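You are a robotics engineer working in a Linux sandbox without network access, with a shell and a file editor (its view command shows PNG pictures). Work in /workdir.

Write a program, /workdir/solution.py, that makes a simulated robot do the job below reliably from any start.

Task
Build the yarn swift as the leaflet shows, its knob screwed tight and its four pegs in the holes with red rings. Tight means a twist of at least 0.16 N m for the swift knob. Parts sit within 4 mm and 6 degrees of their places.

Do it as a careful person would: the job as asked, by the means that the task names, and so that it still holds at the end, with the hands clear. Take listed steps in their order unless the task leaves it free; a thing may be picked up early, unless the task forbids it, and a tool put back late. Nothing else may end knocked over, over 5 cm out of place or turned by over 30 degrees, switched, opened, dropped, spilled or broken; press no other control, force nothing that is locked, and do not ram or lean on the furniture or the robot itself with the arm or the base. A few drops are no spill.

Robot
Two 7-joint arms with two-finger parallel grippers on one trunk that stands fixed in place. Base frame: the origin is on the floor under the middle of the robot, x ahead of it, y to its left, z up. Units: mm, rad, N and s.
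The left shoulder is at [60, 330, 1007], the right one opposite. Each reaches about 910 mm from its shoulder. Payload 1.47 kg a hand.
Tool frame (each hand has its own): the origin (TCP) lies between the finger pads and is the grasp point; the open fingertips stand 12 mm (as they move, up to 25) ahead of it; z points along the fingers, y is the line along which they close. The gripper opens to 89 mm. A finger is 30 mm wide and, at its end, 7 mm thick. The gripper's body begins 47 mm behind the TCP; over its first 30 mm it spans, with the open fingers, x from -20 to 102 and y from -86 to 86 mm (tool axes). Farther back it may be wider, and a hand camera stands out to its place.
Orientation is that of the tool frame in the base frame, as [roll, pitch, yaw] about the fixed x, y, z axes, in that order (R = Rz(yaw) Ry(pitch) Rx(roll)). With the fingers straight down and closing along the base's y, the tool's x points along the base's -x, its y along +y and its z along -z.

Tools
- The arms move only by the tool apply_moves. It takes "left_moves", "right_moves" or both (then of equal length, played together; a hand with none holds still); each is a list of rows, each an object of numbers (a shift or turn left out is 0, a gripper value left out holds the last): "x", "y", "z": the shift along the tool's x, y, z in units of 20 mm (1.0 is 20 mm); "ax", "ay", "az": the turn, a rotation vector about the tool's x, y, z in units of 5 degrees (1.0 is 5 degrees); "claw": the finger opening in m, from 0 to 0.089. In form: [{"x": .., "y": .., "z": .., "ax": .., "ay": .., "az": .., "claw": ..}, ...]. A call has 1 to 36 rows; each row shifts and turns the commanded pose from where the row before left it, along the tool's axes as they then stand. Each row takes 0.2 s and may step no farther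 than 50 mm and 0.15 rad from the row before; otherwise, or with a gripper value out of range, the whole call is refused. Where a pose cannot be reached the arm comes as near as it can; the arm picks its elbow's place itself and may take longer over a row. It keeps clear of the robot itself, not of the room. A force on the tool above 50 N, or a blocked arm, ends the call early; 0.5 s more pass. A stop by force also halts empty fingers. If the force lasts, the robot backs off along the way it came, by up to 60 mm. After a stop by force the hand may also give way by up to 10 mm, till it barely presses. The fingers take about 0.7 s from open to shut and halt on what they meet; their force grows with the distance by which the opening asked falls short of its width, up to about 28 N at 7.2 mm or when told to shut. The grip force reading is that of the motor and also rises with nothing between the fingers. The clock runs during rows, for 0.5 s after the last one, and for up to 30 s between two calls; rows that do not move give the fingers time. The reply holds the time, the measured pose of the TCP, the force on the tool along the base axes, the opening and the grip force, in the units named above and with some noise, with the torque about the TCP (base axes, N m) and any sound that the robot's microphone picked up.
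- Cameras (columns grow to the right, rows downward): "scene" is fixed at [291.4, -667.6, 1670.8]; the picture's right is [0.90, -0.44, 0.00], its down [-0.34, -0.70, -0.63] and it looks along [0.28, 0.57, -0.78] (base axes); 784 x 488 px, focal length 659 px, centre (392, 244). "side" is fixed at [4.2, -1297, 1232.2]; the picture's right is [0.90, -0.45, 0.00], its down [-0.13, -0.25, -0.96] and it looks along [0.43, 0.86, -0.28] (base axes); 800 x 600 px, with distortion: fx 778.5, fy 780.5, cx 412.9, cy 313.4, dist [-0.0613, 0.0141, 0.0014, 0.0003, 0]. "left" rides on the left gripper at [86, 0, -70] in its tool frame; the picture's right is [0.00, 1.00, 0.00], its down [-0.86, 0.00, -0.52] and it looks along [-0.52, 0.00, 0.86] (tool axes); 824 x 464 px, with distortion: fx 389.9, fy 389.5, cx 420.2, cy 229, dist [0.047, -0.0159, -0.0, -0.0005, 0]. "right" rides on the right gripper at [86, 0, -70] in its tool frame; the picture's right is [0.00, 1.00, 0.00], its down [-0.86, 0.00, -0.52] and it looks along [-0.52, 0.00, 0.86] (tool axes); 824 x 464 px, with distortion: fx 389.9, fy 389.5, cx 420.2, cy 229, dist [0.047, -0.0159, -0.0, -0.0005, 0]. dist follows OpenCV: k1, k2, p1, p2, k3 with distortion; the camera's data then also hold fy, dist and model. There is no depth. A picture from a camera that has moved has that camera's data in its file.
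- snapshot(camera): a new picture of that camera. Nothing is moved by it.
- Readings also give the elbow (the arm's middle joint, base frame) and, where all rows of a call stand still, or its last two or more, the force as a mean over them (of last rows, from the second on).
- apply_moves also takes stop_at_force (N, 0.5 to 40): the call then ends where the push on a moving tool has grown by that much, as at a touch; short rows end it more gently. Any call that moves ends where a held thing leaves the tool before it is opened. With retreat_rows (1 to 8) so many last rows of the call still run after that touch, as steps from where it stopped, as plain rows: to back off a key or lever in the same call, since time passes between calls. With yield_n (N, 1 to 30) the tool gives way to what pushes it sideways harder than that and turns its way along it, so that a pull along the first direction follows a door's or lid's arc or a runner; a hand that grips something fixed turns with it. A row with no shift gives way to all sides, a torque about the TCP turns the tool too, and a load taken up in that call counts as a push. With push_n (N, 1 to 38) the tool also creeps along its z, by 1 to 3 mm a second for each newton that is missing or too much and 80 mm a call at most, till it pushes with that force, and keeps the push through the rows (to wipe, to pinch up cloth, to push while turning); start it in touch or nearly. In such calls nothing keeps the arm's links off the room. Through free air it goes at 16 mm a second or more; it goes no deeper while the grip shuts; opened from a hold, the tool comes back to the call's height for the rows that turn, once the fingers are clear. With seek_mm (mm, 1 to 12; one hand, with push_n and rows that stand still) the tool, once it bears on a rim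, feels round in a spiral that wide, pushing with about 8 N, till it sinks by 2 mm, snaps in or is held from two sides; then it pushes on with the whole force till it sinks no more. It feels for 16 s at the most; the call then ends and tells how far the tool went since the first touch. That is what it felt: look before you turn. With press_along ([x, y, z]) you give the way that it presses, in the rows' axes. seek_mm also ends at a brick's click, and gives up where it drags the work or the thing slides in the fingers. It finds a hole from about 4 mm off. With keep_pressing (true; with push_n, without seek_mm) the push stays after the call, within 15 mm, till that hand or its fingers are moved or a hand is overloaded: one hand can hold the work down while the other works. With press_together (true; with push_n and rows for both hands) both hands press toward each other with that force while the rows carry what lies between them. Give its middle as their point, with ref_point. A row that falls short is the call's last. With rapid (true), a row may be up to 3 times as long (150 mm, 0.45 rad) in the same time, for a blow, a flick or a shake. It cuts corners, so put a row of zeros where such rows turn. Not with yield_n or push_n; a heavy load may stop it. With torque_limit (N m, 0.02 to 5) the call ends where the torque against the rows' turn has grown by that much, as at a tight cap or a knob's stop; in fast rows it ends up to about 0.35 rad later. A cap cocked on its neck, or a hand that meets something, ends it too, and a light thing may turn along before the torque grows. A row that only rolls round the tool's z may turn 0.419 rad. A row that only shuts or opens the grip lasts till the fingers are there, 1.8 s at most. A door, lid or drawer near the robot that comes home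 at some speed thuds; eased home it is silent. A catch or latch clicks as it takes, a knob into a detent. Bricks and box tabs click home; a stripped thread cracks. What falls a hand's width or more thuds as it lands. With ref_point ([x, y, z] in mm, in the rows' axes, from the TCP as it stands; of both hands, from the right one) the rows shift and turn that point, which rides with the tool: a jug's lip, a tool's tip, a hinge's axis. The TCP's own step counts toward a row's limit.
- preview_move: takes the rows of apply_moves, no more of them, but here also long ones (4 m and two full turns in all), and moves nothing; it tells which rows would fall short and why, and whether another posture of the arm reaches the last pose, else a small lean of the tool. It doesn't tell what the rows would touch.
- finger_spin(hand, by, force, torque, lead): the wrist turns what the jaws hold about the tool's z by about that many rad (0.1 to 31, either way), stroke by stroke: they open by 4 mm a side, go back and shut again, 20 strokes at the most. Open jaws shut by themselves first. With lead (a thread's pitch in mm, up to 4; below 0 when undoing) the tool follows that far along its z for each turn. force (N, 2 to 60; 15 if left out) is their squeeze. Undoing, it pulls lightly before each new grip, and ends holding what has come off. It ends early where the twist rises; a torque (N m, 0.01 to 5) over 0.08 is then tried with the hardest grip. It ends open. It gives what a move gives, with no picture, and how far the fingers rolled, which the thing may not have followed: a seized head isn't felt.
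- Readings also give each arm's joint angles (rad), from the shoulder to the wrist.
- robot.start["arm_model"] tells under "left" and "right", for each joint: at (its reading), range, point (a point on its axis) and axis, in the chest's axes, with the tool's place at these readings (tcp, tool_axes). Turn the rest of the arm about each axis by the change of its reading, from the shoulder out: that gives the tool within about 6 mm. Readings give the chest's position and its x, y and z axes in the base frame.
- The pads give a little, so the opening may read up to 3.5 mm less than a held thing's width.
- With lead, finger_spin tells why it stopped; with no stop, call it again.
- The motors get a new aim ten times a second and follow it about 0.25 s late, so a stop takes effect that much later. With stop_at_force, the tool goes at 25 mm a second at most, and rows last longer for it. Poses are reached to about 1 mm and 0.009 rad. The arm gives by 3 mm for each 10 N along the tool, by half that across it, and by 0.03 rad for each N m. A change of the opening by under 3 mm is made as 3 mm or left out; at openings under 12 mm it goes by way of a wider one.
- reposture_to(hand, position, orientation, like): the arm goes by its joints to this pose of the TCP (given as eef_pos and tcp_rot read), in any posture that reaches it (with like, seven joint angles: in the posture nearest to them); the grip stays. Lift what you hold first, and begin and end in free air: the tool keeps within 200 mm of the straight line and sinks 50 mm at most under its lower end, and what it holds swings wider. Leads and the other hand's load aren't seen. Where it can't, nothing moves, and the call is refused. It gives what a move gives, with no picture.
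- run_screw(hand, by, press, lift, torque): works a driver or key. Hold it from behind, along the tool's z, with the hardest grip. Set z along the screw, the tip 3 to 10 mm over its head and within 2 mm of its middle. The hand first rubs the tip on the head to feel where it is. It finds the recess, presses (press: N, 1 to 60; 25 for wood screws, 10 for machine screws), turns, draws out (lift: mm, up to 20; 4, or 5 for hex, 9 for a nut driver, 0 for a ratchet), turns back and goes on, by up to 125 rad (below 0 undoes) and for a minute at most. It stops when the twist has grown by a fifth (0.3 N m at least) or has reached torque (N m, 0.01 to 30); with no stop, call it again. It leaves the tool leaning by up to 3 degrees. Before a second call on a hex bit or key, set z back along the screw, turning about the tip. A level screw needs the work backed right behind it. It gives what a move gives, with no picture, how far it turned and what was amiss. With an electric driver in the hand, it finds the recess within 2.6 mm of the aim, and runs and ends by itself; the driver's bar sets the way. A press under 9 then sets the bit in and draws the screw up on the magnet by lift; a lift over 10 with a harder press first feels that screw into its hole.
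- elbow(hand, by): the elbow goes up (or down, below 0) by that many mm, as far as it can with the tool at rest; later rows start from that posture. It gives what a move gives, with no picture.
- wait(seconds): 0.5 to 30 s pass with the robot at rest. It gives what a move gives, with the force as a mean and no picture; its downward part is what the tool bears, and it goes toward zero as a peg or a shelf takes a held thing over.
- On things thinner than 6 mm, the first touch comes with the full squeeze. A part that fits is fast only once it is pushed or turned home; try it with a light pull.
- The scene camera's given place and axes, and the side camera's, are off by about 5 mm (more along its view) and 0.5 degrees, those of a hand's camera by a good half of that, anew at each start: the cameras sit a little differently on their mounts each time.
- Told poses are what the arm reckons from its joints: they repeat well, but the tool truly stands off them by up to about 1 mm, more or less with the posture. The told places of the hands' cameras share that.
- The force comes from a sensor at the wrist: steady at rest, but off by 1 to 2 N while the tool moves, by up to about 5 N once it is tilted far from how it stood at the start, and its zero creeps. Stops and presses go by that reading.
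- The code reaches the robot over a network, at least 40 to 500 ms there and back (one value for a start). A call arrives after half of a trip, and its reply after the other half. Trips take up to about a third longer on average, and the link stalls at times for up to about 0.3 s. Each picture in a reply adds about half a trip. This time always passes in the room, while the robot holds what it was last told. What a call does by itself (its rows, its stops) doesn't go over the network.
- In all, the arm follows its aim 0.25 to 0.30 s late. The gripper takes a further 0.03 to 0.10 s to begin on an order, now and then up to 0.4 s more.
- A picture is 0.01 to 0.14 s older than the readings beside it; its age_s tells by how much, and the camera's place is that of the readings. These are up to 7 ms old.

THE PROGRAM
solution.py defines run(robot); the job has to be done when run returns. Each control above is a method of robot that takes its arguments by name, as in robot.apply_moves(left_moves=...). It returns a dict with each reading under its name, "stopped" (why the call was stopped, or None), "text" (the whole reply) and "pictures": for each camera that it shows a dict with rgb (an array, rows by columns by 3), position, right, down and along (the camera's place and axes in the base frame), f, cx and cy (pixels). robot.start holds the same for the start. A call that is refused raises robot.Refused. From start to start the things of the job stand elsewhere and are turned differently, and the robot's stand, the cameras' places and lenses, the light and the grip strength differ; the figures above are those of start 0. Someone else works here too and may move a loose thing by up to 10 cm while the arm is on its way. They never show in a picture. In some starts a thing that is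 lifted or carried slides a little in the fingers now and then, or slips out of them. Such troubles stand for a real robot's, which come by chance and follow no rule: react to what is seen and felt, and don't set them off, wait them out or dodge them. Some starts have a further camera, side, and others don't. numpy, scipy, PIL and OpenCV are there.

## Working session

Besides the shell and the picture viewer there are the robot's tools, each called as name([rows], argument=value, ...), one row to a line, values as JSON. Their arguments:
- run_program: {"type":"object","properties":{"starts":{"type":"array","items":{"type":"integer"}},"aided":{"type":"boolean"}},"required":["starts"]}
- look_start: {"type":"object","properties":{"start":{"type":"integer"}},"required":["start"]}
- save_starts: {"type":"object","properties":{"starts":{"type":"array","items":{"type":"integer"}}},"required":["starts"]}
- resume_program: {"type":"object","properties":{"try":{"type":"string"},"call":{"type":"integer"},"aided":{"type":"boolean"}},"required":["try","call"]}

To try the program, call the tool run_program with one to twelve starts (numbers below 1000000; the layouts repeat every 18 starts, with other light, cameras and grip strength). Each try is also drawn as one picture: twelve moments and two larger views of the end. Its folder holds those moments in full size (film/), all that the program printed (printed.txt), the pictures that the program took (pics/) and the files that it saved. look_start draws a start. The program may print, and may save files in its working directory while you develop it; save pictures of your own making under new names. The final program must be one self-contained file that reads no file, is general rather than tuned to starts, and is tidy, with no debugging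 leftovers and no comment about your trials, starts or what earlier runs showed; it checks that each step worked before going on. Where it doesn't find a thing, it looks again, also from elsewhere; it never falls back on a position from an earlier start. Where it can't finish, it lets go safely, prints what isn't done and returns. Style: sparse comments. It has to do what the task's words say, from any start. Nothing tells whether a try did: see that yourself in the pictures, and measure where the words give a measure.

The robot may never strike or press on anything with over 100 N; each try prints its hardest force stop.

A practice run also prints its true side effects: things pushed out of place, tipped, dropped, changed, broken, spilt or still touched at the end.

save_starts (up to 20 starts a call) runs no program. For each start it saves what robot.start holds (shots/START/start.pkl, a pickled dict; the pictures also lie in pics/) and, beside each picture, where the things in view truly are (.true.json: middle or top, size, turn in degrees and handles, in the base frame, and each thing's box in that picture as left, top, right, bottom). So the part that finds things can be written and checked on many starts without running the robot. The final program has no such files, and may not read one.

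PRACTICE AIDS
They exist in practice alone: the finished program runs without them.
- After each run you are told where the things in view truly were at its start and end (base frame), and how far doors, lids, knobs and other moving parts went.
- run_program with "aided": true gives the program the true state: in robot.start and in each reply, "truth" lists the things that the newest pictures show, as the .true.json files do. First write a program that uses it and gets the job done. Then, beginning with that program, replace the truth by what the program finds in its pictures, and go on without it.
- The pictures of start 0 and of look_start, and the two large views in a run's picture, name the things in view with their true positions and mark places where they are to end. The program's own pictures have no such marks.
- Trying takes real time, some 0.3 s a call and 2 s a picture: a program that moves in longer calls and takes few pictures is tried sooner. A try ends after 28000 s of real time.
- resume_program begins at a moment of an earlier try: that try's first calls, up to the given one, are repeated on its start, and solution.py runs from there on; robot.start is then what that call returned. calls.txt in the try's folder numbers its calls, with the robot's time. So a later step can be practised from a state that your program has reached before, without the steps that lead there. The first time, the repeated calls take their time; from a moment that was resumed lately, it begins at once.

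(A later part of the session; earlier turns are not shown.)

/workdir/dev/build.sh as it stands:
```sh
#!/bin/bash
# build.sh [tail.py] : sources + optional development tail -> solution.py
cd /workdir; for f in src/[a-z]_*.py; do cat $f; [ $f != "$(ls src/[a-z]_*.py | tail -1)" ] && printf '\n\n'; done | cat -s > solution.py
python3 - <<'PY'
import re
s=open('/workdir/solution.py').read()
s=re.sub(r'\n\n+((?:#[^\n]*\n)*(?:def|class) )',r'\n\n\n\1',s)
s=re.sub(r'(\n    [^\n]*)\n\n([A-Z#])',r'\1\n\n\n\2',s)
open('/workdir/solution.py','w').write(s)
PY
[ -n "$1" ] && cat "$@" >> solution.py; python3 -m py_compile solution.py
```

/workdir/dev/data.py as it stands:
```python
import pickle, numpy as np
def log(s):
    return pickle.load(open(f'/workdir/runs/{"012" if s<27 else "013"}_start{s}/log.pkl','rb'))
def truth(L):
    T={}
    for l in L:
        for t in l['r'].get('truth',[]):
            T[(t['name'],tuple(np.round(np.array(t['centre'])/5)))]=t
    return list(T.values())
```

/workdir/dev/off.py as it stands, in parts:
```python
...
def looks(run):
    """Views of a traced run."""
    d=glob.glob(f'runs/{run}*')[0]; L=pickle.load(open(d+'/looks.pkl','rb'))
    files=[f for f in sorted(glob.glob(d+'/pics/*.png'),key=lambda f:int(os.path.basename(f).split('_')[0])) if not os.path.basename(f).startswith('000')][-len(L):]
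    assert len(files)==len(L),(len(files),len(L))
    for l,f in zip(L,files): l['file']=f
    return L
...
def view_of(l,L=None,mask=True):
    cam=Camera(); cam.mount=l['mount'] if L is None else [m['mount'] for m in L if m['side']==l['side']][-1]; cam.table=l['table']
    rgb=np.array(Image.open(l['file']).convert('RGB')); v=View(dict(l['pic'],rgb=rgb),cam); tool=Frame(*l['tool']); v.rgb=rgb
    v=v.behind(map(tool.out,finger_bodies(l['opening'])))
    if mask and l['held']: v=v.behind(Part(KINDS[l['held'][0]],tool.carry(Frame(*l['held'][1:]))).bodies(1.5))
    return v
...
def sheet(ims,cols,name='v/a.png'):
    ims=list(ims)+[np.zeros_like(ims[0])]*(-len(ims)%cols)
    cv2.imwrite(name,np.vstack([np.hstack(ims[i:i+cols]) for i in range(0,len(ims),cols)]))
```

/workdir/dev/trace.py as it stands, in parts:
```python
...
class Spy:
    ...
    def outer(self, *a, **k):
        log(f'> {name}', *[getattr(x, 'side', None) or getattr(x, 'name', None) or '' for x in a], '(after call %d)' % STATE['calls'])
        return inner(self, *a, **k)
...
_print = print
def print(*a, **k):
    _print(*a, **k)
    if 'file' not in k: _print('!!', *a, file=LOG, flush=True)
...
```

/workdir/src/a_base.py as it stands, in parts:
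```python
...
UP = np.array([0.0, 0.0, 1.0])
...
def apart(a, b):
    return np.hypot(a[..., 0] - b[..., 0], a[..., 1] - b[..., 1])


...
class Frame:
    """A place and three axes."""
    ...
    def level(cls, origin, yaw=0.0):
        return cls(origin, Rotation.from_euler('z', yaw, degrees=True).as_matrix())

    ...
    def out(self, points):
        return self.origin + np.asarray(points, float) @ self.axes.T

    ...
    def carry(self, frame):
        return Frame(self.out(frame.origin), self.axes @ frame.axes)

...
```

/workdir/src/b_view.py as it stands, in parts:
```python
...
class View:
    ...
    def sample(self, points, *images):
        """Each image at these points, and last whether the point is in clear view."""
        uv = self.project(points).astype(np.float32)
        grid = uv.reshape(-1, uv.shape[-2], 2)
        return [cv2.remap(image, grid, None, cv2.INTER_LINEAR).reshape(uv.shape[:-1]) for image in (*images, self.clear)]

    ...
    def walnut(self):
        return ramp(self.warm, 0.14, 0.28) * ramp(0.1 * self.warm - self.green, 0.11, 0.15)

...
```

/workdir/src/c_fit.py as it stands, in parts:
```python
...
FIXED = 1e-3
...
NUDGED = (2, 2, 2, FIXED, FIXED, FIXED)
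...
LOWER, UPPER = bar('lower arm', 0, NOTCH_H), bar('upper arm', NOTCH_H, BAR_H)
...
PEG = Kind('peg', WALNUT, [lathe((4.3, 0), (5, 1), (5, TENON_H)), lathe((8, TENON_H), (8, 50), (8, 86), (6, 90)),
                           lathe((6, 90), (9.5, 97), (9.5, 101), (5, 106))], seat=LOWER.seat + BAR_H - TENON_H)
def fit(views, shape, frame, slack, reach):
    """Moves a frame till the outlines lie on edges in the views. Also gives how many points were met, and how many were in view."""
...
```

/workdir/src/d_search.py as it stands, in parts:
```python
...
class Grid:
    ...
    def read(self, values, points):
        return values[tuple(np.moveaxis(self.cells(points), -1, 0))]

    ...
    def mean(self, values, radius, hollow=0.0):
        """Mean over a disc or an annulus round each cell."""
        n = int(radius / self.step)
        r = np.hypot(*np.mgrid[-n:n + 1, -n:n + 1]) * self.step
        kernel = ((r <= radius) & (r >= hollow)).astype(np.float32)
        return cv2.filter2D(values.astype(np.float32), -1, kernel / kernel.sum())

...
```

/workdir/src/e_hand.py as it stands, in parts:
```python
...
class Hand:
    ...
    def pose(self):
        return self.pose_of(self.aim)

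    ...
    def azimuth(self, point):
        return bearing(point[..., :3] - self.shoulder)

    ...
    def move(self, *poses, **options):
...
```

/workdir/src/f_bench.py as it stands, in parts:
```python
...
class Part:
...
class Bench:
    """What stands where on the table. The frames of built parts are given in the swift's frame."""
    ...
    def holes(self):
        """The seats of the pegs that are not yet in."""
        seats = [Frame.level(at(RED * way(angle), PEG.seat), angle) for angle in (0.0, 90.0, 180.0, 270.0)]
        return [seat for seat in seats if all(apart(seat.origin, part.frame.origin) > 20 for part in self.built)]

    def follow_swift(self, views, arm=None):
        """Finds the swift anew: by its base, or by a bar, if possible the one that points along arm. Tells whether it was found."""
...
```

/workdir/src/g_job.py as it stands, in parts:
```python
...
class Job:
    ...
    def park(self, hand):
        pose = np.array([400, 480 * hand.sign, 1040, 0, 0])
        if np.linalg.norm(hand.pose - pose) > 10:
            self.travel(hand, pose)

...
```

```bash
cd /workdir; cat src/g_job.py; cat dev/trace.py; cat dev/off.py; cat dev/tr.sh dev/sum.sh; ls dev
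```

```text
LOOKOUTS = {'left': [(480, 40, 20), (660, 40, 31), (540, 270, 31)], 'right': [(480, -150, 20), (660, -150, 31), (540, -370, 31)]}
STEPS = (RING, LOWER, UPPER, KNOB, PEG, PEG, PEG, PEG)
KNOB_TORQUE = 0.25


def raised(pose, by):
    return pose + np.r_[0, 0, by, 0, 0]


class Job:
    def __init__(self, robot):
        self.hands = [Hand(robot, 'left'), Hand(robot, 'right')]
        self.bench = Bench()

    def travel(self, hand, goal, **options):
        for _ in range(3):
            poses = self.bench.route(hand, goal) if self.bench.clutter is not None else [goal]
            if not hand.move(*poses, **options):
                return
            self.check_grip(hand)
        raise Trouble(f'the {hand.side} hand does not get through')

    def park(self, hand):
        pose = np.array([400, 480 * hand.sign, 1040, 0, 0])
        if np.linalg.norm(hand.pose - pose) > 10:
            self.travel(hand, pose)

    def check_grip(self, hand):
        if hand.held and abs(hand.opening - hand.held.kind.width + 1) > 4:
            name, hand.held = hand.held.kind.name, None
            raise Trouble(f'the {name} is not in the fingers')

    def look(self, hand):
        view = hand.look()
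        self.check_grip(hand)
        return view.behind(hand.held.on(hand.tool).bodies(1.5)) if hand.held else view

    def look_ahead(self, hand):
        """A look that also finds anew how the part sits in the fingers."""
        view, load, kind = hand.look(), hand.load, hand.held.kind
        self.check_grip(hand)
        if kind is PEG:
            frame = fit([view.unmasked()], kind.shape, load, (FIXED, 2, FIXED, FIXED, FIXED, FIXED), 3)[0]
        else:
            slides = [Frame(load.origin - UP * drop, load.axes) for drop in (0, 4, 8, 12)]
            frame = locate([view], kind, slides, (3, 2, 8, 0.3, 3, 0.5) if kind.long else (1, 2, 8, 0.3, 1, FIXED), 4) or load
        hand.held.frame = hand.tool.relative(frame)
        return view.behind(hand.held.on(hand.tool).bodies(1.5))

    def tour(self, stops):
        """Each hand in turn looks from its stops while the other one waits aside."""
        views = []
        for hand in self.hands:
            self.park(hand)
        for hand in self.hands:
            for pose in stops(hand):
                self.travel(hand, np.array(pose, float), claw=None if hand.held else 89)
                views.append(self.look(hand))
            self.park(hand)
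        return views

    def survey(self):
        views = self.tour(lambda hand: [(x, y, 1020, 0, tilt) for x, y, tilt in LOOKOUTS[hand.side]])
        if self.bench.z is None:
            heights = [end[1, 2] for view in views for end in bar_ends(view)]
            bars = spot_bars(views, np.median(heights) - BAR_H)[:2] if heights else []
            if not bars:
                raise Trouble("the swift's arms are not seen")

            def turns(hand):
                middle = min((bar.origin for bar in bars), key=lambda p: apart(p, hand.shoulder))
                spot = hand.shoulder + way(hand.azimuth(middle)) * np.clip(apart(middle, hand.shoulder), 380, 550)
                return [(*spot[:2], middle[2] + 230, hand.azimuth(middle) + turn, 0) for turn in (-100, 0, 100)]
            views += self.tour(turns)
            self.bench.z = calibrate(views, bars)
        self.bench.take_stock(views)

    def cross_yaw(self):
        """The turn of the cross that keeps it farthest from the loose pegs, the knob and the leaflet, with its holes in reach."""
        bench, planner = self.bench, Planner(self.bench)
        tall = bench.floor() > bench.z + LOWER.seat - 6
        for part in bench.loose:
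            tall |= bench.grid.cover(part.bodies()[0]) & (part.kind is KNOB)
        room = ndimage.distance_transform_edt(~tall) * bench.grid.step

        def cost(yaw):
            arms = [Frame.level(bench.swift.origin, yaw + turn) for turn in (0, 90, 180, 270)]
            gap = min(bench.grid.read(room, arm.out(LOWER.points[LOWER.points[:, 0] > 70])).min() for arm in arms)
            holes = [arm.carry(Frame([RED, 0, PEG.seat])) for arm in arms]
            return 600 / (gap + 4) + sum(min(planner.best(hand, PEG, hole, hold)[0] for hand in self.hands for hold in holds(PEG)) for hole in holes)
        return min(np.arange(0.0, 90, 5), key=cost)

    def seats(self, kind):
        """Where on the swift a part of this kind may go."""
        if kind is PEG:
            return self.bench.holes()
        if kind is LOWER:
            self.bench.swift = Frame.level(self.bench.swift.origin, self.cross_yaw())
            return [Frame.level(UP * kind.seat, turn) for turn in (0, 90)]
        return [Frame.level(UP * kind.seat, 90 + self.bench.built[-1].frame.yaw)]

    def choose(self, kind):
        """A loose part, and the hand and the pose that suit both its place now and its seat."""
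        bench = self.bench
        parts, seats = [part for part in bench.loose if part.kind is kind], self.seats(kind)
        if not parts:
            raise Trouble(f'no {kind.name} is seen lying about')
        ways, planner = list(itertools.product(self.hands, holds(kind))), Planner(bench, *bench.built[:4])
        puts = np.array([[planner.best(hand, kind, bench.swift.carry(seat), hold)[0] for hand, hold in ways] for seat in seats])
        picks = [[planner.best(hand, kind, part.frame, hold) for hand, hold in ways] for part in parts for planner in [Planner(bench, part)]]
        costs = np.array([[cost for cost, _ in row] for row in picks])[:, None] + puts
        pairs = zip(*linear_sum_assignment(costs.min(2)))
        i, j = min(pairs, key=lambda pair: costs[pair].min() + apart(parts[pair[0]].frame.origin, bench.swift.origin) / 8)
        k = costs[i, j].argmin()
        if costs[i, j, k] > 1000:
            raise Trouble(f'the {kind.name} or its seat is out of reach')
        return parts[i], *ways[k], picks[i][k][1], seats[j]

    def pick(self, hand, part, hold, pose):
        kind = part.kind
        for other in self.hands:
            if other is not hand:
                self.park(other)
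        self.travel(hand, raised(pose, 80), claw=kind.width + 2 * GAP)
        frame = locate([self.look(hand)], kind, [part.frame])
        if not frame:
            raise Trouble(f'the {kind.name} is not where it was')
        part.frame = Frame.level(frame.origin, pose[3] + wrap(frame.yaw - pose[3], 180) * kind.long)
        goal = part.frame.carry(hold)
        hand.settle(Frame(goal.origin + UP * 40, goal.axes))
        if hand.sink(40, 6):
            hand.shift(UP * 50)
            raise Trouble(f'the fingers meet something beside the {kind.name}')
        hand.grip(0)
        held = hand.tool.relative(part.frame)
        hand.held = Part(kind, Frame(held.origin * [1, 0, 1], hold.axes.T))
        self.check_grip(hand)
        self.bench.loose.remove(part)
        hand.shift(UP * 30, 5)
        self.check_grip(hand)

    def present(self, hand, seat, above):
        """Brings the held part well over its seat, and gives the tool's frame for this height as the camera sees both from there."""
        bench, kind = self.bench, hand.held.kind
        cost, pose = Planner(bench, *bench.built[:4]).best(hand, kind, bench.swift.carry(seat), hand.held.frame.inverse)
        if cost > 1000:
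            raise Trouble(f'the seat of the {kind.name} is out of reach')
        for _ in range(3):
            self.travel(hand, raised(pose, above + 20))
            before = bench.swift.carry(seat)
            if not bench.follow_swift([self.look_ahead(hand)], seat.yaw):
                raise Trouble('the swift is not where it was')
            frame = bench.swift.carry(seat)
            goal = Frame.level(frame.origin, pose[3] + wrap(frame.yaw - pose[3], 180) * kind.long)
            if apart(frame.origin, before.origin) < 12:
                return Frame(goal.origin + UP * above, goal.axes).carry(hand.held.frame.inverse)
            pose = hand.pose_of(goal.carry(hand.held.frame.inverse))
        raise Trouble('the swift does not stay put')

    def thread(self, hand, seat):
        """Lowers a ring or a bar down the spindle, feeling lightly for the way wherever it catches."""
        kind = hand.held.kind

        def height():
            self.check_grip(hand)
            return hand.load.origin[2] - self.bench.z
        for _ in range(6):
            hand.settle(self.present(hand, seat, STUD_H + 5 - kind.seat), hand.held.frame.origin)
            for feel in (True, True, False):
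                hand.sink(height() - kind.seat + 4, 2.5, 1.2)
                if height() < kind.seat + 4:
                    return
                if feel:
                    hand.press(3 if kind.long else 6, seek_mm=2)
            hand.shift(UP * (STUD_H + 10 - height()), 4)
        raise Trouble(f'the {kind.name} does not go down the spindle')

    def screw(self, hand, seat):
        """Sets the knob on the stud and turns it tight."""
        bench = self.bench
        hand.settle(self.present(hand, seat, STUD_H + 8 - seat.origin[2]), hand.held.frame.origin)
        hand.sink(16, 4)
        if hand.load.origin[2] - bench.z > STUD_H - 1.2:
            hand.press(6, seek_mm=3)
        self.check_grip(hand)
        if hand.load.origin[2] - bench.z > STUD_H - 1.2:
            raise Trouble('the knob does not go onto the stud')
        pose, hand.held = hand.pose, None
        for _ in range(10):
            hand.spin(by=2 * np.pi, force=15, torque=KNOB_TORQUE, lead=1)
            if 'twist' in (hand.reply['stopped'] or ''):
                return
            hand.move([*pose[:2], hand.aim.origin[2], pose[3], 0])
        raise Trouble('the knob does not come tight')

    def plug(self, hand, seat):
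        """Lands the peg's tenon just outside the hole and slides it inward till it drops in."""
        bench, tip = self.bench, hand.held.frame.origin
        for across in (0, 2, -2, 0, 3.5, -3.5):
            goal = self.present(hand, seat, TENON_H + 6)
            hole = bench.swift.carry(seat).carry(Frame(UP * TENON_H))
            hand.settle(Frame(goal.origin + hole.axes @ [3, across, 0], goal.axes), tip)
            free = hand.force

            def felt():
                self.check_grip(hand)
                return hole.into(hand.load.origin), (hand.force - free) @ hole.axes
            hand.shift(-UP * 8.5, 2, stop_at_force=6)
            while felt()[1][2] < 1.6 and felt()[0][2] > -10:
                hand.shift(-UP * 0.8)
            while felt()[1][2] > 1.0 and felt()[1][0] < 3.5 and felt()[0][0] > -3.5:
                hand.shift(hole.axes @ [-0.7, 0, 0])
            hand.sink(felt()[0][2] + TENON_H + 5, 4)
            if felt()[0][2] < 1.5 - TENON_H:
                hand.shift(UP * max(0, -1 - TENON_H - felt()[0][2]))
                return
            hand.shift(UP * 20, 4)
        raise Trouble('the peg does not go into its hole')

    def let_go(self, hand, kind):
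        hand.held = None
        hand.grip(kind.width + 2 * GAP)
        hand.shift(UP * 70)

    def add(self, kind):
        """Puts the next part on the swift and looks that it sits."""
        bench, hand = self.bench, next((hand for hand in self.hands if hand.held), None)
        if hand:
            hold, planner = hand.held.frame.inverse, Planner(bench)
            seat = min(self.seats(kind), key=lambda seat: planner.best(hand, kind, bench.swift.carry(seat), hold)[0])
        else:
            part, hand, hold, pose, seat = self.choose(kind)
            self.pick(hand, part, hold, pose)
        {KNOB: self.screw, PEG: self.plug}.get(kind, self.thread)(hand, seat)
        self.let_go(hand, kind)
        bench.built.append(Part(kind, seat))
        view = self.look(hand)
        if not (bench.follow_swift([view], seat.yaw) and locate([view], kind, [bench.swift.carry(seat)], reach=4)):
            print(f'The {kind.name} is not seen in its seat.')

    def build(self):
        troubles, known = 0, False
        while len(self.bench.built) <= len(STEPS):
            try:
                if not known:
                    self.survey()
                known = True
                self.add(STEPS[len(self.bench.built) - 1])
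            except Trouble as trouble:
                print(f'Trouble: {trouble}.')
                troubles, known = troubles + 1, False
                if troubles > 5:
                    break
        for hand in self.hands:
            self.park(hand)


def run(robot):
    Job(robot).build()


# ---- development trace ----
import pickle, sys
np.set_printoptions(suppress=True, precision=1, linewidth=250)
LOG = open('trace.txt', 'w')
STATE = dict(calls=0, pics=0, looks=[])
def log(*a): print(*a, file=LOG, flush=True)
class Spy:
    def __init__(self, robot): self.r = robot; self.start = robot.start; self.Refused = robot.Refused; self.truth = []
    def __getattr__(self, name):
        def call(**k):
            out = getattr(self.r, name)(**k); STATE['calls'] += 1
            if 'truth' in out and name == 'snapshot': self.truth = out['truth']
            if name == 'snapshot': STATE['pics'] += 1; STATE['pic'] = out['pictures'][k['camera']]
            if name in ('apply_moves', 'finger_spin'):
                side = k.get('hand') or ('left' if 'left_moves' in k else 'right')
                opts = {a: b for a, b in k.items() if not a.endswith('moves') and a not in ('press_along', 'hand')}
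                extra = [l for l in out['text'].split('\n') if not l.startswith(('left_', 'right_', 'chest', 't:', 'stopped')) and l.strip() and 'joints allow' not in l]
                log('  #%d %.0fs %s' % (STATE['calls'], out['t'], side[0]), np.array(out[side + '_eef_pos']), 'F', np.array(out.get(side + '_mean force', out[side + '_contact_force'])), 'op', out[side + '_opening'], opts or '', (out['stopped'] or '').replace('the force on the tool changed by as much as was asked','FORCE').replace('stopped in ','').split('; the commanded')[0][:160], ' | '.join(extra)[:260])
            return out
        return call
def traced(cls, name):
    inner = getattr(cls, name)
    def outer(self, *a, **k):
        log(f'> {name}', *[getattr(x, 'side', None) or getattr(x, 'name', None) or '' for x in a], '(after call %d)' % STATE['calls'])
        return inner(self, *a, **k)
    setattr(cls, name, outer)
for n in ('survey', 'add', 'pick', 'present', 'let_go'): traced(Job, n)
_look = Hand.look
def look(self):
    v = _look(self); T = self.robot.truth
    STATE['looks'].append(dict(pic={k: x for k, x in STATE['pic'].items() if k != 'rgb'}, side=self.side, call=STATE['calls'], tool=(self.tool.origin, self.tool.axes), opening=self.opening, mount=self.camera.mount, table=self.camera.table, truth=T,
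        held=self.held and (self.held.kind.name, self.held.frame.origin, self.held.frame.axes), z=JOB.bench.z, swift=JOB.bench.swift and (JOB.bench.swift.origin, JOB.bench.swift.yaw)))
    note = ''
    if self.held and T:
        c = self.load.out(UP * self.held.kind.height / 2); t = min(T, key=lambda t: np.linalg.norm(t['centre'] - c))
        note = f"held {t['name']} off(tool) {(t['centre'] - c) @ self.tool.axes} tilt {t['tilt']}"
    log('  pic', STATE['pics'], 'call', STATE['calls'], note)
    return v
Hand.look = look
_fit = fit
def fit(views, shape, frame, slack, reach):
    out = _fit(views, shape, frame, slack, reach)
    if getattr(shape, '__name__', '').endswith('shape') and slack is not NUDGED: log('    fit', shape.__self__.name, len(views), out[0].origin, '%.1f' % out[0].yaw, 'moved', frame.into(out[0].origin), 'lean %.1f' % out[0].lean, '%d/%d' % out[1:])
    return out
_print = print
def print(*a, **k):
    _print(*a, **k)
    if 'file' not in k: _print('!!', *a, file=LOG, flush=True)
_ahead = Job.look_ahead
def look_ahead(self, hand):
    before = hand.held.frame; v = _ahead(self, hand); d = before.relative(hand.held.frame)
    log('    in hand', d.origin, Rotation.from_matrix(d.axes).as_rotvec(degrees=True)); return v
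Job.look_ahead = look_ahead
def run(robot):
    global JOB
    JOB = Job(Spy(robot))
    try: JOB.build()
    finally: pickle.dump(STATE['looks'], open('looks.pkl', 'wb'))
import sys,time,glob; sys.path.insert(0,'dev')
from data import *
for f in sorted(glob.glob('src/[a-%s]_*.py'%globals().get('UPTO','f'))): exec(open(f).read())
np.set_printoptions(suppress=True,precision=2,linewidth=200)
CAMERA_AT = np.array([86.0, 0.0, -70.0]); CAMERA_AXES = np.array([[0, 1, 0], [-0.8555, 0, -0.5178], [-0.5178, 0, 0.8555]])
def mkview(pic,cam,op=88.8):
    v=View(pic,cam); axes=v.told[1].T@CAMERA_AXES; tool=Frame(v.told[0]-axes@CAMERA_AT,axes); v.rgb=pic['rgb']
    return v.behind(map(tool.out,finger_bodies(op)))
import pickle,os
from PIL import Image
def looks(run):
    """Views of a traced run."""
    d=glob.glob(f'runs/{run}*')[0]; L=pickle.load(open(d+'/looks.pkl','rb'))
    files=[f for f in sorted(glob.glob(d+'/pics/*.png'),key=lambda f:int(os.path.basename(f).split('_')[0])) if not os.path.basename(f).startswith('000')][-len(L):]
    assert len(files)==len(L),(len(files),len(L))
    for l,f in zip(L,files): l['file']=f
    return L
KINDS={k.name:k for k in (BASE,RING,LOWER,UPPER,KNOB,PEG)}
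def view_of(l,L=None,mask=True):
    cam=Camera(); cam.mount=l['mount'] if L is None else [m['mount'] for m in L if m['side']==l['side']][-1]; cam.table=l['table']
    rgb=np.array(Image.open(l['file']).convert('RGB')); v=View(dict(l['pic'],rgb=rgb),cam); tool=Frame(*l['tool']); v.rgb=rgb
    v=v.behind(map(tool.out,finger_bodies(l['opening'])))
    if mask and l['held']: v=v.behind(Part(KINDS[l['held'][0]],tool.carry(Frame(*l['held'][1:]))).bodies(1.5))
    return v
def draw(v,items,scale=2,crop=None):
    im=cv2.resize((v.rgb[...,::-1]*(0.7+0.3*v.clear[...,None])).astype(np.uint8),None,fx=scale,fy=scale,interpolation=cv2.INTER_CUBIC); pts=[]
    for shape,frame in items:
        for _,p,_,_ in shape(frame.into(v.place)):
            for uv in v.project(frame.out(p)):
                uv=uv*scale+(scale-1)/2; pts.append(uv); cv2.circle(im,tuple(np.round(uv*8).astype(int)),9,(0,255,255),-1,cv2.LINE_AA,3)
    if crop:
        c=np.clip(np.median(pts,0).astype(int),crop,np.array(im.shape[1::-1])-crop); im=im[c[1]-crop:c[1]+crop,c[0]-crop:c[0]+crop]
    return im
def sheet(ims,cols,name='v/a.png'):
    ims=list(ims)+[np.zeros_like(ims[0])]*(-len(ims)%cols)
    cv2.imwrite(name,np.vstack([np.hstack(ims[i:i+cols]) for i in range(0,len(ims),cols)]))
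#!/bin/bash
# tr.sh run from to : trace without surveys
awk '/^> survey/{print; skip=1} /^> add|^!!/{skip=0} !skip' /workdir/runs/$1*/trace.txt | sed -n "/$2/,/${3:-NEVER}/p" | sed "s/ hand)//; s/{'stop_at_force': \([0-9]*\)}/S\1/; s/  */ /g; s/\[ /[/g" | cut -c1-${W:-210}
#!/bin/bash
# sum.sh RUN : printed lines, slides and seeks of each start of a run
for d in /workdir/runs/$1*; do echo "== $(basename $d) seeks $(grep -c seek_mm $d/trace.txt) presents $(grep -c '> present' $d/trace.txt)"; grep -n -e '^!!' -e 'left the tool' $d/trace.txt | cut -c1-150; grep 'held .* off(tool)' $d/trace.txt | python3 -c "
import sys,re
last=None
for l in sys.stdin:
    m=re.search(r'call (\d+) held (.*) off\(tool\) \[(.*)\] tilt (\d+)',l); v=[float(x) for x in m[3].split()]
    if (max(map(abs,v))>2.4 or int(m[4])>1) and m[2]!=last: print('   slide',m[1],m[2],v,m[4]); last=m[2]
"; done
benches.pkl
build.sh
cam.py
data.py
lib0.py
lib1.py
lib2.py
m1.py
m2.py
m3.py
m4.py
mont.py
off.py
plot_layouts.py
sum.sh
t1.py
t10.py
t11.py
t12.py
t13.py
t14.py
t15.py
t16.py
t2.py
t3.py
t4.py
t5.py
t6.py
t7.py
t8.py
t9.py
tr.sh
trace.py
x1.py
x2.py
x3.py
x4.py
x5.py
x6.py
x7.py
xlib.py
```

```bash
cd /workdir; dev/build.sh; dev/sum.sh 027; dev/sum.sh 028; ls runs/028*50*/; head -c 1500 runs/028*50*/calls.txt
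```

```text
== 027_start40 seeks 1 presents 8
319:!! The peg is not seen in its seat.
== 027_start41 seeks 1 presents 9
122:  #94 177s r [ 578.8 -313.1  836.7] F [ 0.  -0.5  0.2] op 0.0  row 4 (right hand): the held thing left the tool 
123:!! Trouble: the upper arm is not in the fingers.
   slide 74 lower swift arm [-0.3, 0.1, 3.9] 2
== 027_start42 seeks 2 presents 8
220:!! The peg is not seen in its seat.
== 028_start43 seeks 1 presents 8
215:!! The peg is not seen in its seat.
== 028_start44 seeks 1 presents 8
109:!! The lower arm is not seen in its seat.
328:!! The peg is not seen in its seat.
== 028_start45 seeks 2 presents 8
== 028_start46 seeks 1 presents 8
== 028_start47 seeks 0 presents 8
250:!! The peg is not seen in its seat.
== 028_start48 seeks 0 presents 8
== 028_start49 seeks 0 presents 8
== 028_start50 seeks 1 presents 9
95:!! Trouble: the left hand does not get through.
   slide 79 lower swift arm [1.5, 0.2, 5.2] 18
== 028_start51 seeks 2 presents 8
57:!! Trouble: the bearing ring is not in the fingers.
== 028_start52 seeks 2 presents 9
95:  #76 151s l [620.5 207.3 881.7] F [-0.2  0.3  0.5] op 0.0  row 5 (left hand): the held thing left the tool 
96:!! Trouble: the lower arm is not in the fingers.
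363:!! The peg is not seen in its seat.
   slide 129 upper swift arm [-0.4, -0.5, 3.0] 2
== 028_start53 seeks 2 presents 8
== 028_start54 seeks 1 presents 8
287:!! The peg is not seen in its seat.
calls.txt
film
film.png
looks.pkl
pics
printed.txt
solution.py
trace.txt
1 5.2 s apply_moves
2 10.5 s apply_moves
3 14.3 s apply_moves
4 15.4 s wait
5 15.4 s snapshot
6 17.9 s apply_moves
7 19.0 s wait
8 19.0 s snapshot
9 21.1 s apply_moves
10 22.1 s wait
11 22.2 s snapshot
12 25.1 s apply_moves
13 28.3 s apply_moves
14 29.4 s wait
15 29.4 s snapshot
16 32.1 s apply_moves
17 33.1 s wait
18 33.2 s snapshot
19 35.3 s apply_moves
20 36.3 s wait
21 36.4 s snapshot
22 38.0 s apply_moves
23 42.5 s apply_moves
24 43.5 s wait
25 43.6 s snapshot
26 46.9 s apply_moves
27 47.9 s wait
28 48.0 s snapshot
29 51.2 s apply_moves
30 52.3 s wait
31 52.3 s snapshot
32 55.2 s apply_moves
33 58.5 s apply_moves
34 59.6 s wait
35 59.6 s snapshot
36 62.9 s apply_moves
37 63.9 s wait
38 64.0 s snapshot
39 67.2 s apply_moves
40 68.3 s wait
41 68.3 s snapshot
42 71.6 s apply_moves
43 78.8 s apply_moves
44 79.9 s wait
45 79.9 s snapshot
46 81.4 s apply_moves
47 86.4 s apply_moves
48 88.0 s apply_moves
49 90.3 s apply_moves
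50 93.5 s apply_moves
51 94.5 s wait
52 94.6 s snapshot
53 95.9 s apply_moves
54 97.2 s apply_moves
55 98.4 s apply_moves
56 106.2 s apply_moves
57 108.3 s apply_moves
58 109.5 s apply_moves
59 110.6 s apply_moves
60 112.6 s apply_moves
61 113.6 s wait
62 113.7 s snapshot
63 119.0 s apply_moves
64 123.5 s apply_moves
65 124.5 s wait
66 124.5 s snapshot
67 125.9 s apply_moves
68 127.1 s apply_moves
69 128.3 s apply_moves
70 133.3 s apply_moves
71 134.9 s apply_moves
72 137.1 s apply_moves
73 140.4 s apply_moves
74 141.7 s apply_moves
75 142.9 s apply_moves
```

View /workdir/runs/028_start52/film.png

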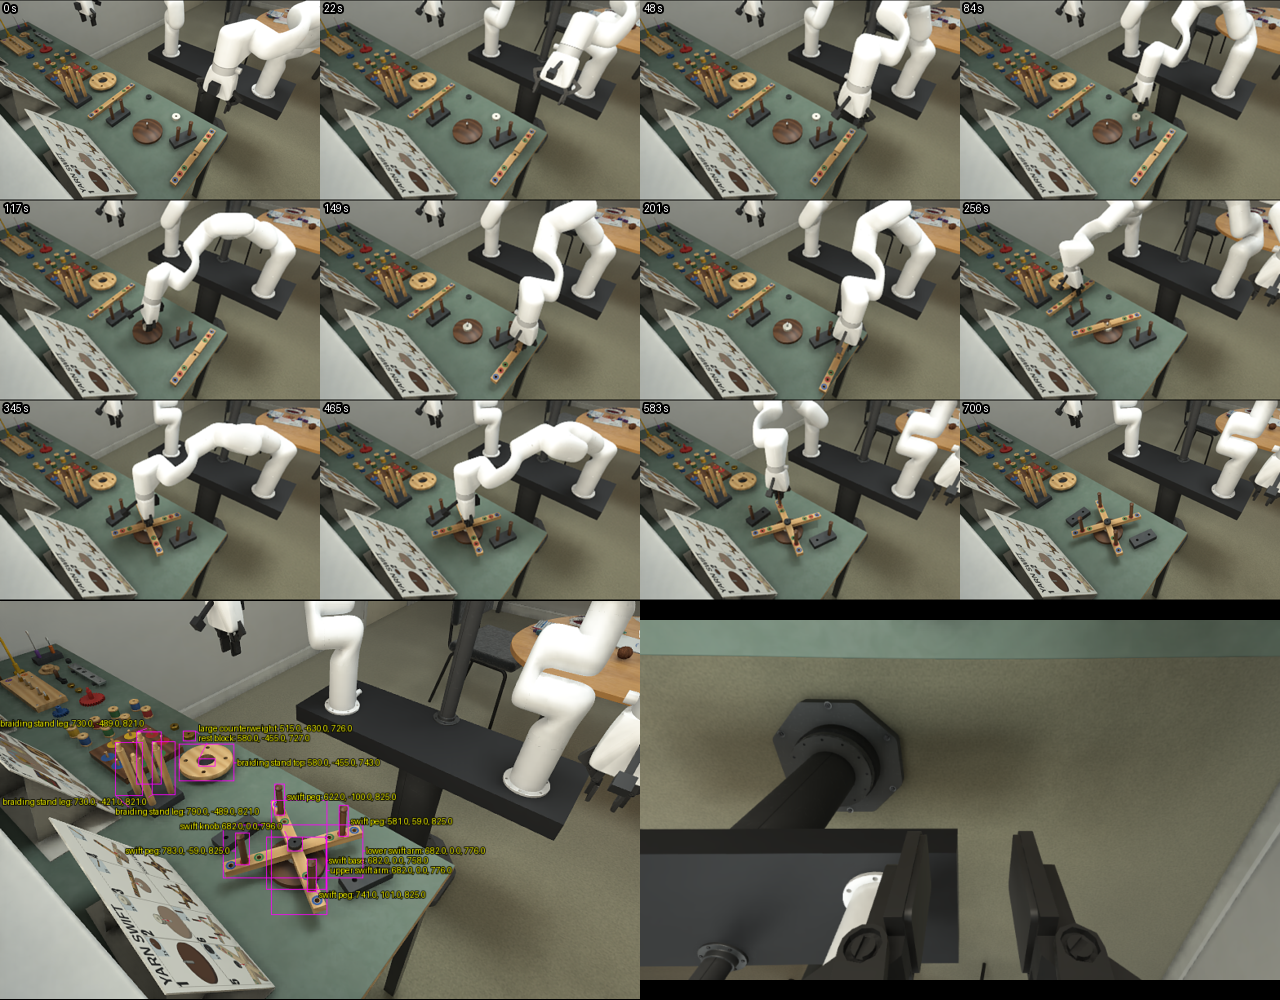

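```bash
cd /workdir; cat > dev/t17.py <<'EOF'
UPTO='g'
exec(open('dev/off.py').read())
import re
ims=[]
for run in ['027_start40','027_start42','028_start43','028_start44','028_start47','028_start52','028_start54']:
    L=looks(run); lines=open(glob.glob(f'runs/{run}*')[0]+'/trace.txt').read().split('\n')
    for i,l in enumerate(lines):
        if 'not seen in its seat' in l:
            j=max(k for k in range(i) if lines[k].startswith('  pic')); n=int(lines[j].split()[1])
            print(run,l,n,lines[j+1:i])
            v=view_of(L[n-1]); ims.append(cv2.resize(v.rgb[...,::-1],None,fx=0.7,fy=0.7,interpolation=cv2.INTER_AREA))
sheet(ims,3)
EOF
python3 dev/t17.py
```

```text
027_start40 !! The peg is not seen in its seat. 36 ['    fit lower arm 1 [616.9 -94.1 767.2] 48.7 moved [-0.4 -0.   0. ] lean 0.0 115/154', '    fit peg 1 [694.6  -5.7 773.2] 48.7 moved [ 0.7 -0.1 -0. ] lean 0.0 67/127']
027_start42 !! The peg is not seen in its seat. 27 ['    fit lower arm 1 [470.8 -64.8 767.2] -39.4 moved [-0.2 -0.1  0.4] lean 0.0 194/257', '    fit peg 1 [ 561.8 -138.8  772.8] -39.4 moved [ 0.2  0.6 -0. ] lean 0.0 61/133']
028_start43 !! The peg is not seen in its seat. 27 ['    fit lower arm 1 [592.8 -78.8 767.2] 134.8 moved [0.5 0.  0.6] lean 0.0 79/142', '    fit lower arm 1 [593.2 -79.2 766.6] -135.0 moved [0. 0. 0.] lean 0.0 0/0']
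028_start44 !! The lower arm is not seen in its seat. 18 ['    fit lower arm 1 [427.    5.3 767.1] 119.7 moved [-0.5  0.3 -0.1] lean 0.0 104/189', '    fit lower arm 1 [427.    5.4 767. ] 119.7 moved [ 0.   0.  -0.1] lean 0.0 105/189']
028_start44 !! The peg is not seen in its seat. 36 ['    fit lower arm 1 [427.8   5.8 767.8] 30.8 moved [0.3 0.3 0.7] lean 0.0 135/255', '    fit lower arm 1 [427.5   5.2 767.3] 121.1 moved [0.  0.3 0.1] lean 0.0 119/207', '    fit peg 1 [528.8  65.2 773.1] 31.1 moved [ 0.7 -1.   0. ] lean 0.0 51/134']
028_start47 !! The peg is not seen in its seat. 30 ['    fit lower arm 1 [547.8 -59.3 766.6] -20.8 moved [-0.2  0.2 -0.1] lean 0.0 182/217', '    fit peg 1 [ 657.4 -101.   772.7] -20.8 moved [ 0.2 -0.1 -0. ] lean 0.0 70/133']
028_start52 !! The peg is not seen in its seat. 43 ['    fit lower arm 1 [682.3   0.4 767.9] -30.4 moved [0.1 0.1 1.6] lean 0.0 105/129', '    fit peg 1 [783.5 -59.3 772.3] -30.4 moved [ 0.4 -0.2 -0. ] lean 0.0 75/124']
028_start54 !! The peg is not seen in its seat. 33 ['    fit lower arm 1 [671.5 -42.7 766.4] -50.7 moved [ 0.2 -0.4 -0.4] lean 0.0 192/265', '    fit peg 1 [ 745.8 -132.7  772.8] -50.7 moved [-0.3  0.4 -0. ] lean 0.0 77/130']
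```

View /workdir/v/a.png

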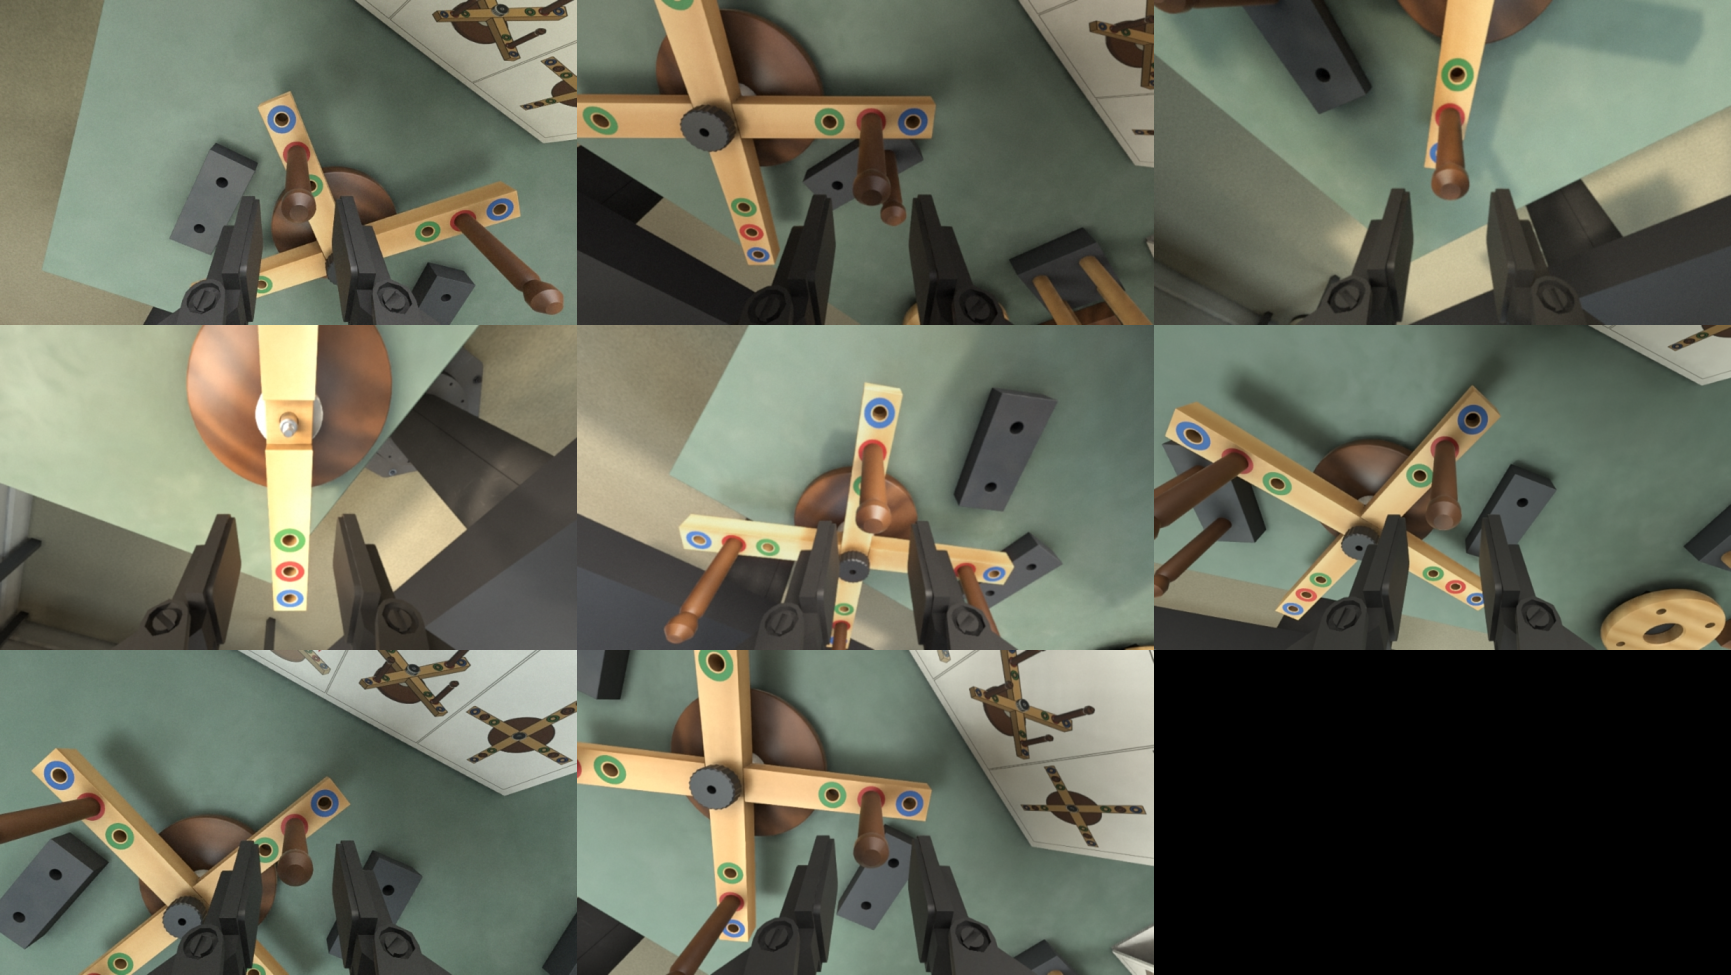

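```bash
cd /workdir; cat > dev/t18.py <<'EOF'
UPTO='g'
exec(open('dev/off.py').read())
rows=[]
for d in sorted(glob.glob('runs/02[78]_*')):
    run=os.path.basename(d); L=looks(run)
    for n,l in enumerate(L):
        T=l['truth']
        kn=[t for t in T if t['name']=='swift knob' and t['centre'][2]>790]
        if not kn or l['held']: continue
        v=view_of(l); sw=Frame.level(*l['swift'])
        b=Bench(); b.z=l['z']; b.swift=sw; b.built+= [Part(LOWER,Frame(UP*46)),Part(UPPER,Frame.level(UP*46,90))]
        ok=b.follow_swift([v])
        for seat in b.holes():
            f=b.swift.carry(seat); ax=f.out(np.outer(np.linspace(30,100,15),UP))
            w,clear=v.sample(ax,v.walnut()*v.clear)
            if clear.mean()<0.7: continue
            there=any(t['name']=='swift peg' and apart(np.array(t['centre']),f.origin)<10 and t['centre'][2]>815 for t in T)
            g=fit([v],PEG.shape,f,(1,1,FIXED,FIXED,FIXED,FIXED),3)
            _,met,vis=fit([v],PEG.shape,g[0],NUDGED,2)
            rows.append((run,n+1,there,met/(vis+15),w.sum()/clear.sum(),ok))
for there in (True,False):
    r=[x for x in rows if x[2]==there]; print(there,len(r))
    print(' edge',np.percentile([x[3] for x in r],[0,2,5,25,50,75,95,98,100])); print(' area',np.percentile([x[4] for x in r],[0,2,5,25,50,75,95,98,100]))
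print([x for x in rows if x[2] and (x[3]<.33 or x[4]<.7)]); print([x for x in rows if not x[2] and (x[3]>.25 or x[4]>.6)])
EOF
time python3 dev/t18.py
```

```text
True 81
 edge [0.33 0.37 0.45 0.6  0.65 0.67 0.69 0.7  0.72]
 area [0.87 0.91 0.91 1.   1.   1.   1.   1.   1.  ]
False 58
 edge [0.05 0.05 0.06 0.08 0.11 0.16 0.21 0.22 0.23]
 area [0.   0.   0.   0.   0.   0.11 0.39 0.57 0.71]
[]
[('028_start43', 31, False, np.float64(0.1981981981981982), np.float32(0.70565504), True)]
real	0m14.122s
user	0m14.052s
sys	0m0.206s
```

```bash
cd /workdir; cat > dev/x8.py <<'EOF'


def run(robot):
    global JOB
    JOB = job = Job(Spy(robot))
    def show(tag, h): _print(tag, h.side, h.pose.round(), h.read('joint angles').round(2), h.read('elbow').round(), h.reply['stopped'], round(h.reply['t']))
    np.set_printoptions(precision=2)
    for h in job.hands:
        job.park(h); show('park', h)
    for h in job.hands:
        az = np.radians(h.azimuth(h.aim.origin))
        h.reply = robot.reposture_to(hand=h.side, position=h.aim.origin.tolist(), orientation=Rotation.from_matrix(h.aim.axes).as_euler('xyz').tolist(), like=[-h.sign * az, -0.2, 0, 2.0, 0, 1.3, -h.sign * az])
        show('repost', h); _print(h.reply['text'][-300:] if h.sign > 0 else '')
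        for k in range(2):
            for p in [(480, 40, 1020, 0, 20), (660, 40, 1020, 0, 31), (540, 270, 1020, 0, 31), (480, 100, 1000, 80, 0), (680, 330, 960, 0, 20), (600, 0, 980, -120, 10), (400, 480, 1040, 0, 0)]:
                h.move(np.array(p) * [1, h.sign, 1, h.sign, 1]); 
                if h.sign > 0 or k: show('  at', h)
EOF
dev/build.sh dev/trace.py dev/x8.py
```

```text
(no output)
```

run_program(starts=[50], aided=true)

```text
start 50: the program ran to its end; ended at 106 s after 32 calls; force stops 0; side effects: none; picture: runs/030_start50/film.png
truly, at the start (base frame, mm): swift base middle [616.0, -87.0, 758.0], turned 70.0 degrees; bearing ring middle [487.0, -279.0, 728.0], turned -13.0 degrees; lower swift arm middle [633.0, 162.0, 730.0], turned -6.0 degrees; upper swift arm middle [592.0, -362.0, 730.0], turned -171.0 degrees; swift peg middle [660.0, 65.0, 783.0], turned -93.0 degrees; swift peg middle [724.0, 62.0, 783.0], turned -93.0 degrees; swift peg middle [616.0, -257.0, 783.0], turned -90.0 degrees; swift peg middle [680.0, -257.0, 783.0], turned -90.0 degrees; swift knob middle [473.0, -75.0, 729.0], turned -140.0 degrees; peg block middle [692.0, 63.0, 732.0], turned -93.0 degrees; peg block middle [648.0, -257.0, 732.0], turned -90.0 degrees; braiding stand leg middle [680.0, -521.0, 821.0], turned -90.0 degrees; braiding stand top middle [530.0, -555.0, 743.0], turned -90.0 degrees; rest block middle [530.0, -555.0, 727.0], turned -90.0 degrees
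truly, at the end (base frame, mm): swift base middle [616.0, -87.0, 758.0], turned 70.0 degrees; bearing ring middle [487.0, -279.0, 728.0], turned -13.0 degrees; lower swift arm middle [633.0, 162.0, 730.0], turned -6.0 degrees; upper swift arm middle [592.0, -362.0, 730.0], turned -171.0 degrees; swift peg middle [660.0, 65.0, 783.0], turned -93.0 degrees; swift peg middle [724.0, 62.0, 783.0], turned -93.0 degrees; swift peg middle [616.0, -257.0, 783.0], turned -90.0 degrees; swift peg middle [680.0, -257.0, 783.0], turned -90.0 degrees; swift knob middle [473.0, -75.0, 729.0], turned -140.0 degrees; braiding stand top middle [530.0, -555.0, 743.0], turned -90.0 degrees; rest block middle [530.0, -555.0, 727.0], turned -90.0 degrees; braiding stand leg middle [680.0, -521.0, 821.0], turned -90.0 degrees; braiding stand leg middle [680.0, -589.0, 821.0], turned -90.0 degrees; large counterweight middle [465.0, -730.0, 726.0], turned -90.0 degrees; braiding stand leg middle [740.0, -521.0, 821.0], turned -90.0 degrees; braiding stand leg middle [740.0, -589.0, 821.0], turned -90.0 degrees
eft [ 480.   40. 1020.    0.   20.] [-0.1  -0.13  0.75  2.09 -0.16  0.87  0.74] [  65.  294. 1302.] None 16
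  at left [ 660.   40. 1020.   -0.   31.] [-0.06  0.4   0.69  1.63 -0.73  0.83  0.94] [ 214.  305. 1261.] None 17
  at left [ 540.  270. 1020.    0.   31.] [-0.28 -0.35  0.4   2.43  0.13  0.5   0.05] [  14.  295. 1299.] None 19
  at left [ 480.  100. 1000.   80.    0.] [-0.51  0.02  1.02  1.93 -0.02  1.2   1.92] [ 111.  308. 1299.] None 22
  at left [680. 330. 960.   0.  20.] [-0.86  0.46  0.99  1.81 -0.56  0.77  0.36] [ 194.  418. 1257.] None 26
  at left [ 600.    0.  980. -120.   10.] [-0.17  0.92  1.23  1.17 -0.69  1.5  -1.22] [ 309.  322. 1170.] None 29
  at left [ 400.  480. 1040.   -0.    0.] [-2.28  0.76  2.21  2.16 -0.58  1.5   0.13] [ -24.  493. 1242.] None 34
  at left [ 480.   40. 1020.   -0.   20.] [-1.86  0.1   2.56  2.07 -0.36  0.92  0.88] [  91.  326. 1303.] None 38
  at left [ 660.   40. 1020.   -0.   31.] [-2.12 -0.37  2.54  1.67 -0.08  0.67  0.56] [ 162.  220. 1264.] None 40
  at left [ 540.  270. 1020.   -0.   31.] [-2.22  0.42  2.41  2.39 -0.66  0.61  0.62] [  37.  418. 1290.] None 43
  at left [ 480.  100. 1000.   80.    0.] [-2.05 -0.01  2.55  1.93  0.01  1.2   1.89] [ 108.  301. 1299.] None 47
  at left [680. 330. 960.  -0.  20.] [-2.55 -0.34  2.48  1.82  0.32  0.71 -0.21] [ 192.  280. 1269.] None 50
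  at left [ 600.    0.  980. -120.   10.] [-2.31 -0.64  2.58  1.19  0.5   1.43 -1.81] [ 222.  192. 1215.] None 54
  at left [ 400.  480. 1040.    0.    0.] [-2.61  0.55  2.39  2.19 -0.36  1.38 -0.08] [ -25.  422. 1277.] None 58
repost right [ 400. -480. 1040.    0.    0.] [-0.34 -0.36 -0.07  2.19 -0.02  1.31 -0.4 ] [   7. -315. 1299.] None 59

  at right [ 480.  -40. 1020.   -0.   20.] [-1.87  0.11  2.57  2.08 -0.36  0.91  0.89] [  91. -326. 1303.] None 86
  at right [ 660.  -40. 1020.    0.   31.] [-2.11 -0.37  2.54  1.67 -0.07  0.67  0.56] [ 161. -220. 1264.] None 89
  at right [ 540. -270. 1020.    0.   31.] [-2.24  0.42  2.43  2.39 -0.64  0.6   0.61] [  37. -416. 1291.] None 92
  at right [ 480. -100. 1000.  -80.    0.] [-2.04 -0.01  2.54  1.94  0.01  1.19  1.89] [ 108. -302. 1299.] None 95
  at right [ 680. -330.  960.   -0.   20.] [-2.54 -0.34  2.48  1.83  0.32  0.7  -0.21] [ 191. -280. 1270.] None 98
  at right [600.   0. 980. 120.  10.] [-2.31 -0.65  2.6   1.18  0.49  1.43 -1.8 ] [ 224. -192. 1214.] None 102
  at right [ 400. -480. 1040.    0.    0.] [-2.62  0.54  2.39  2.19 -0.36  1.38 -0.08] [ -25. -421. 1278.] None 106
```

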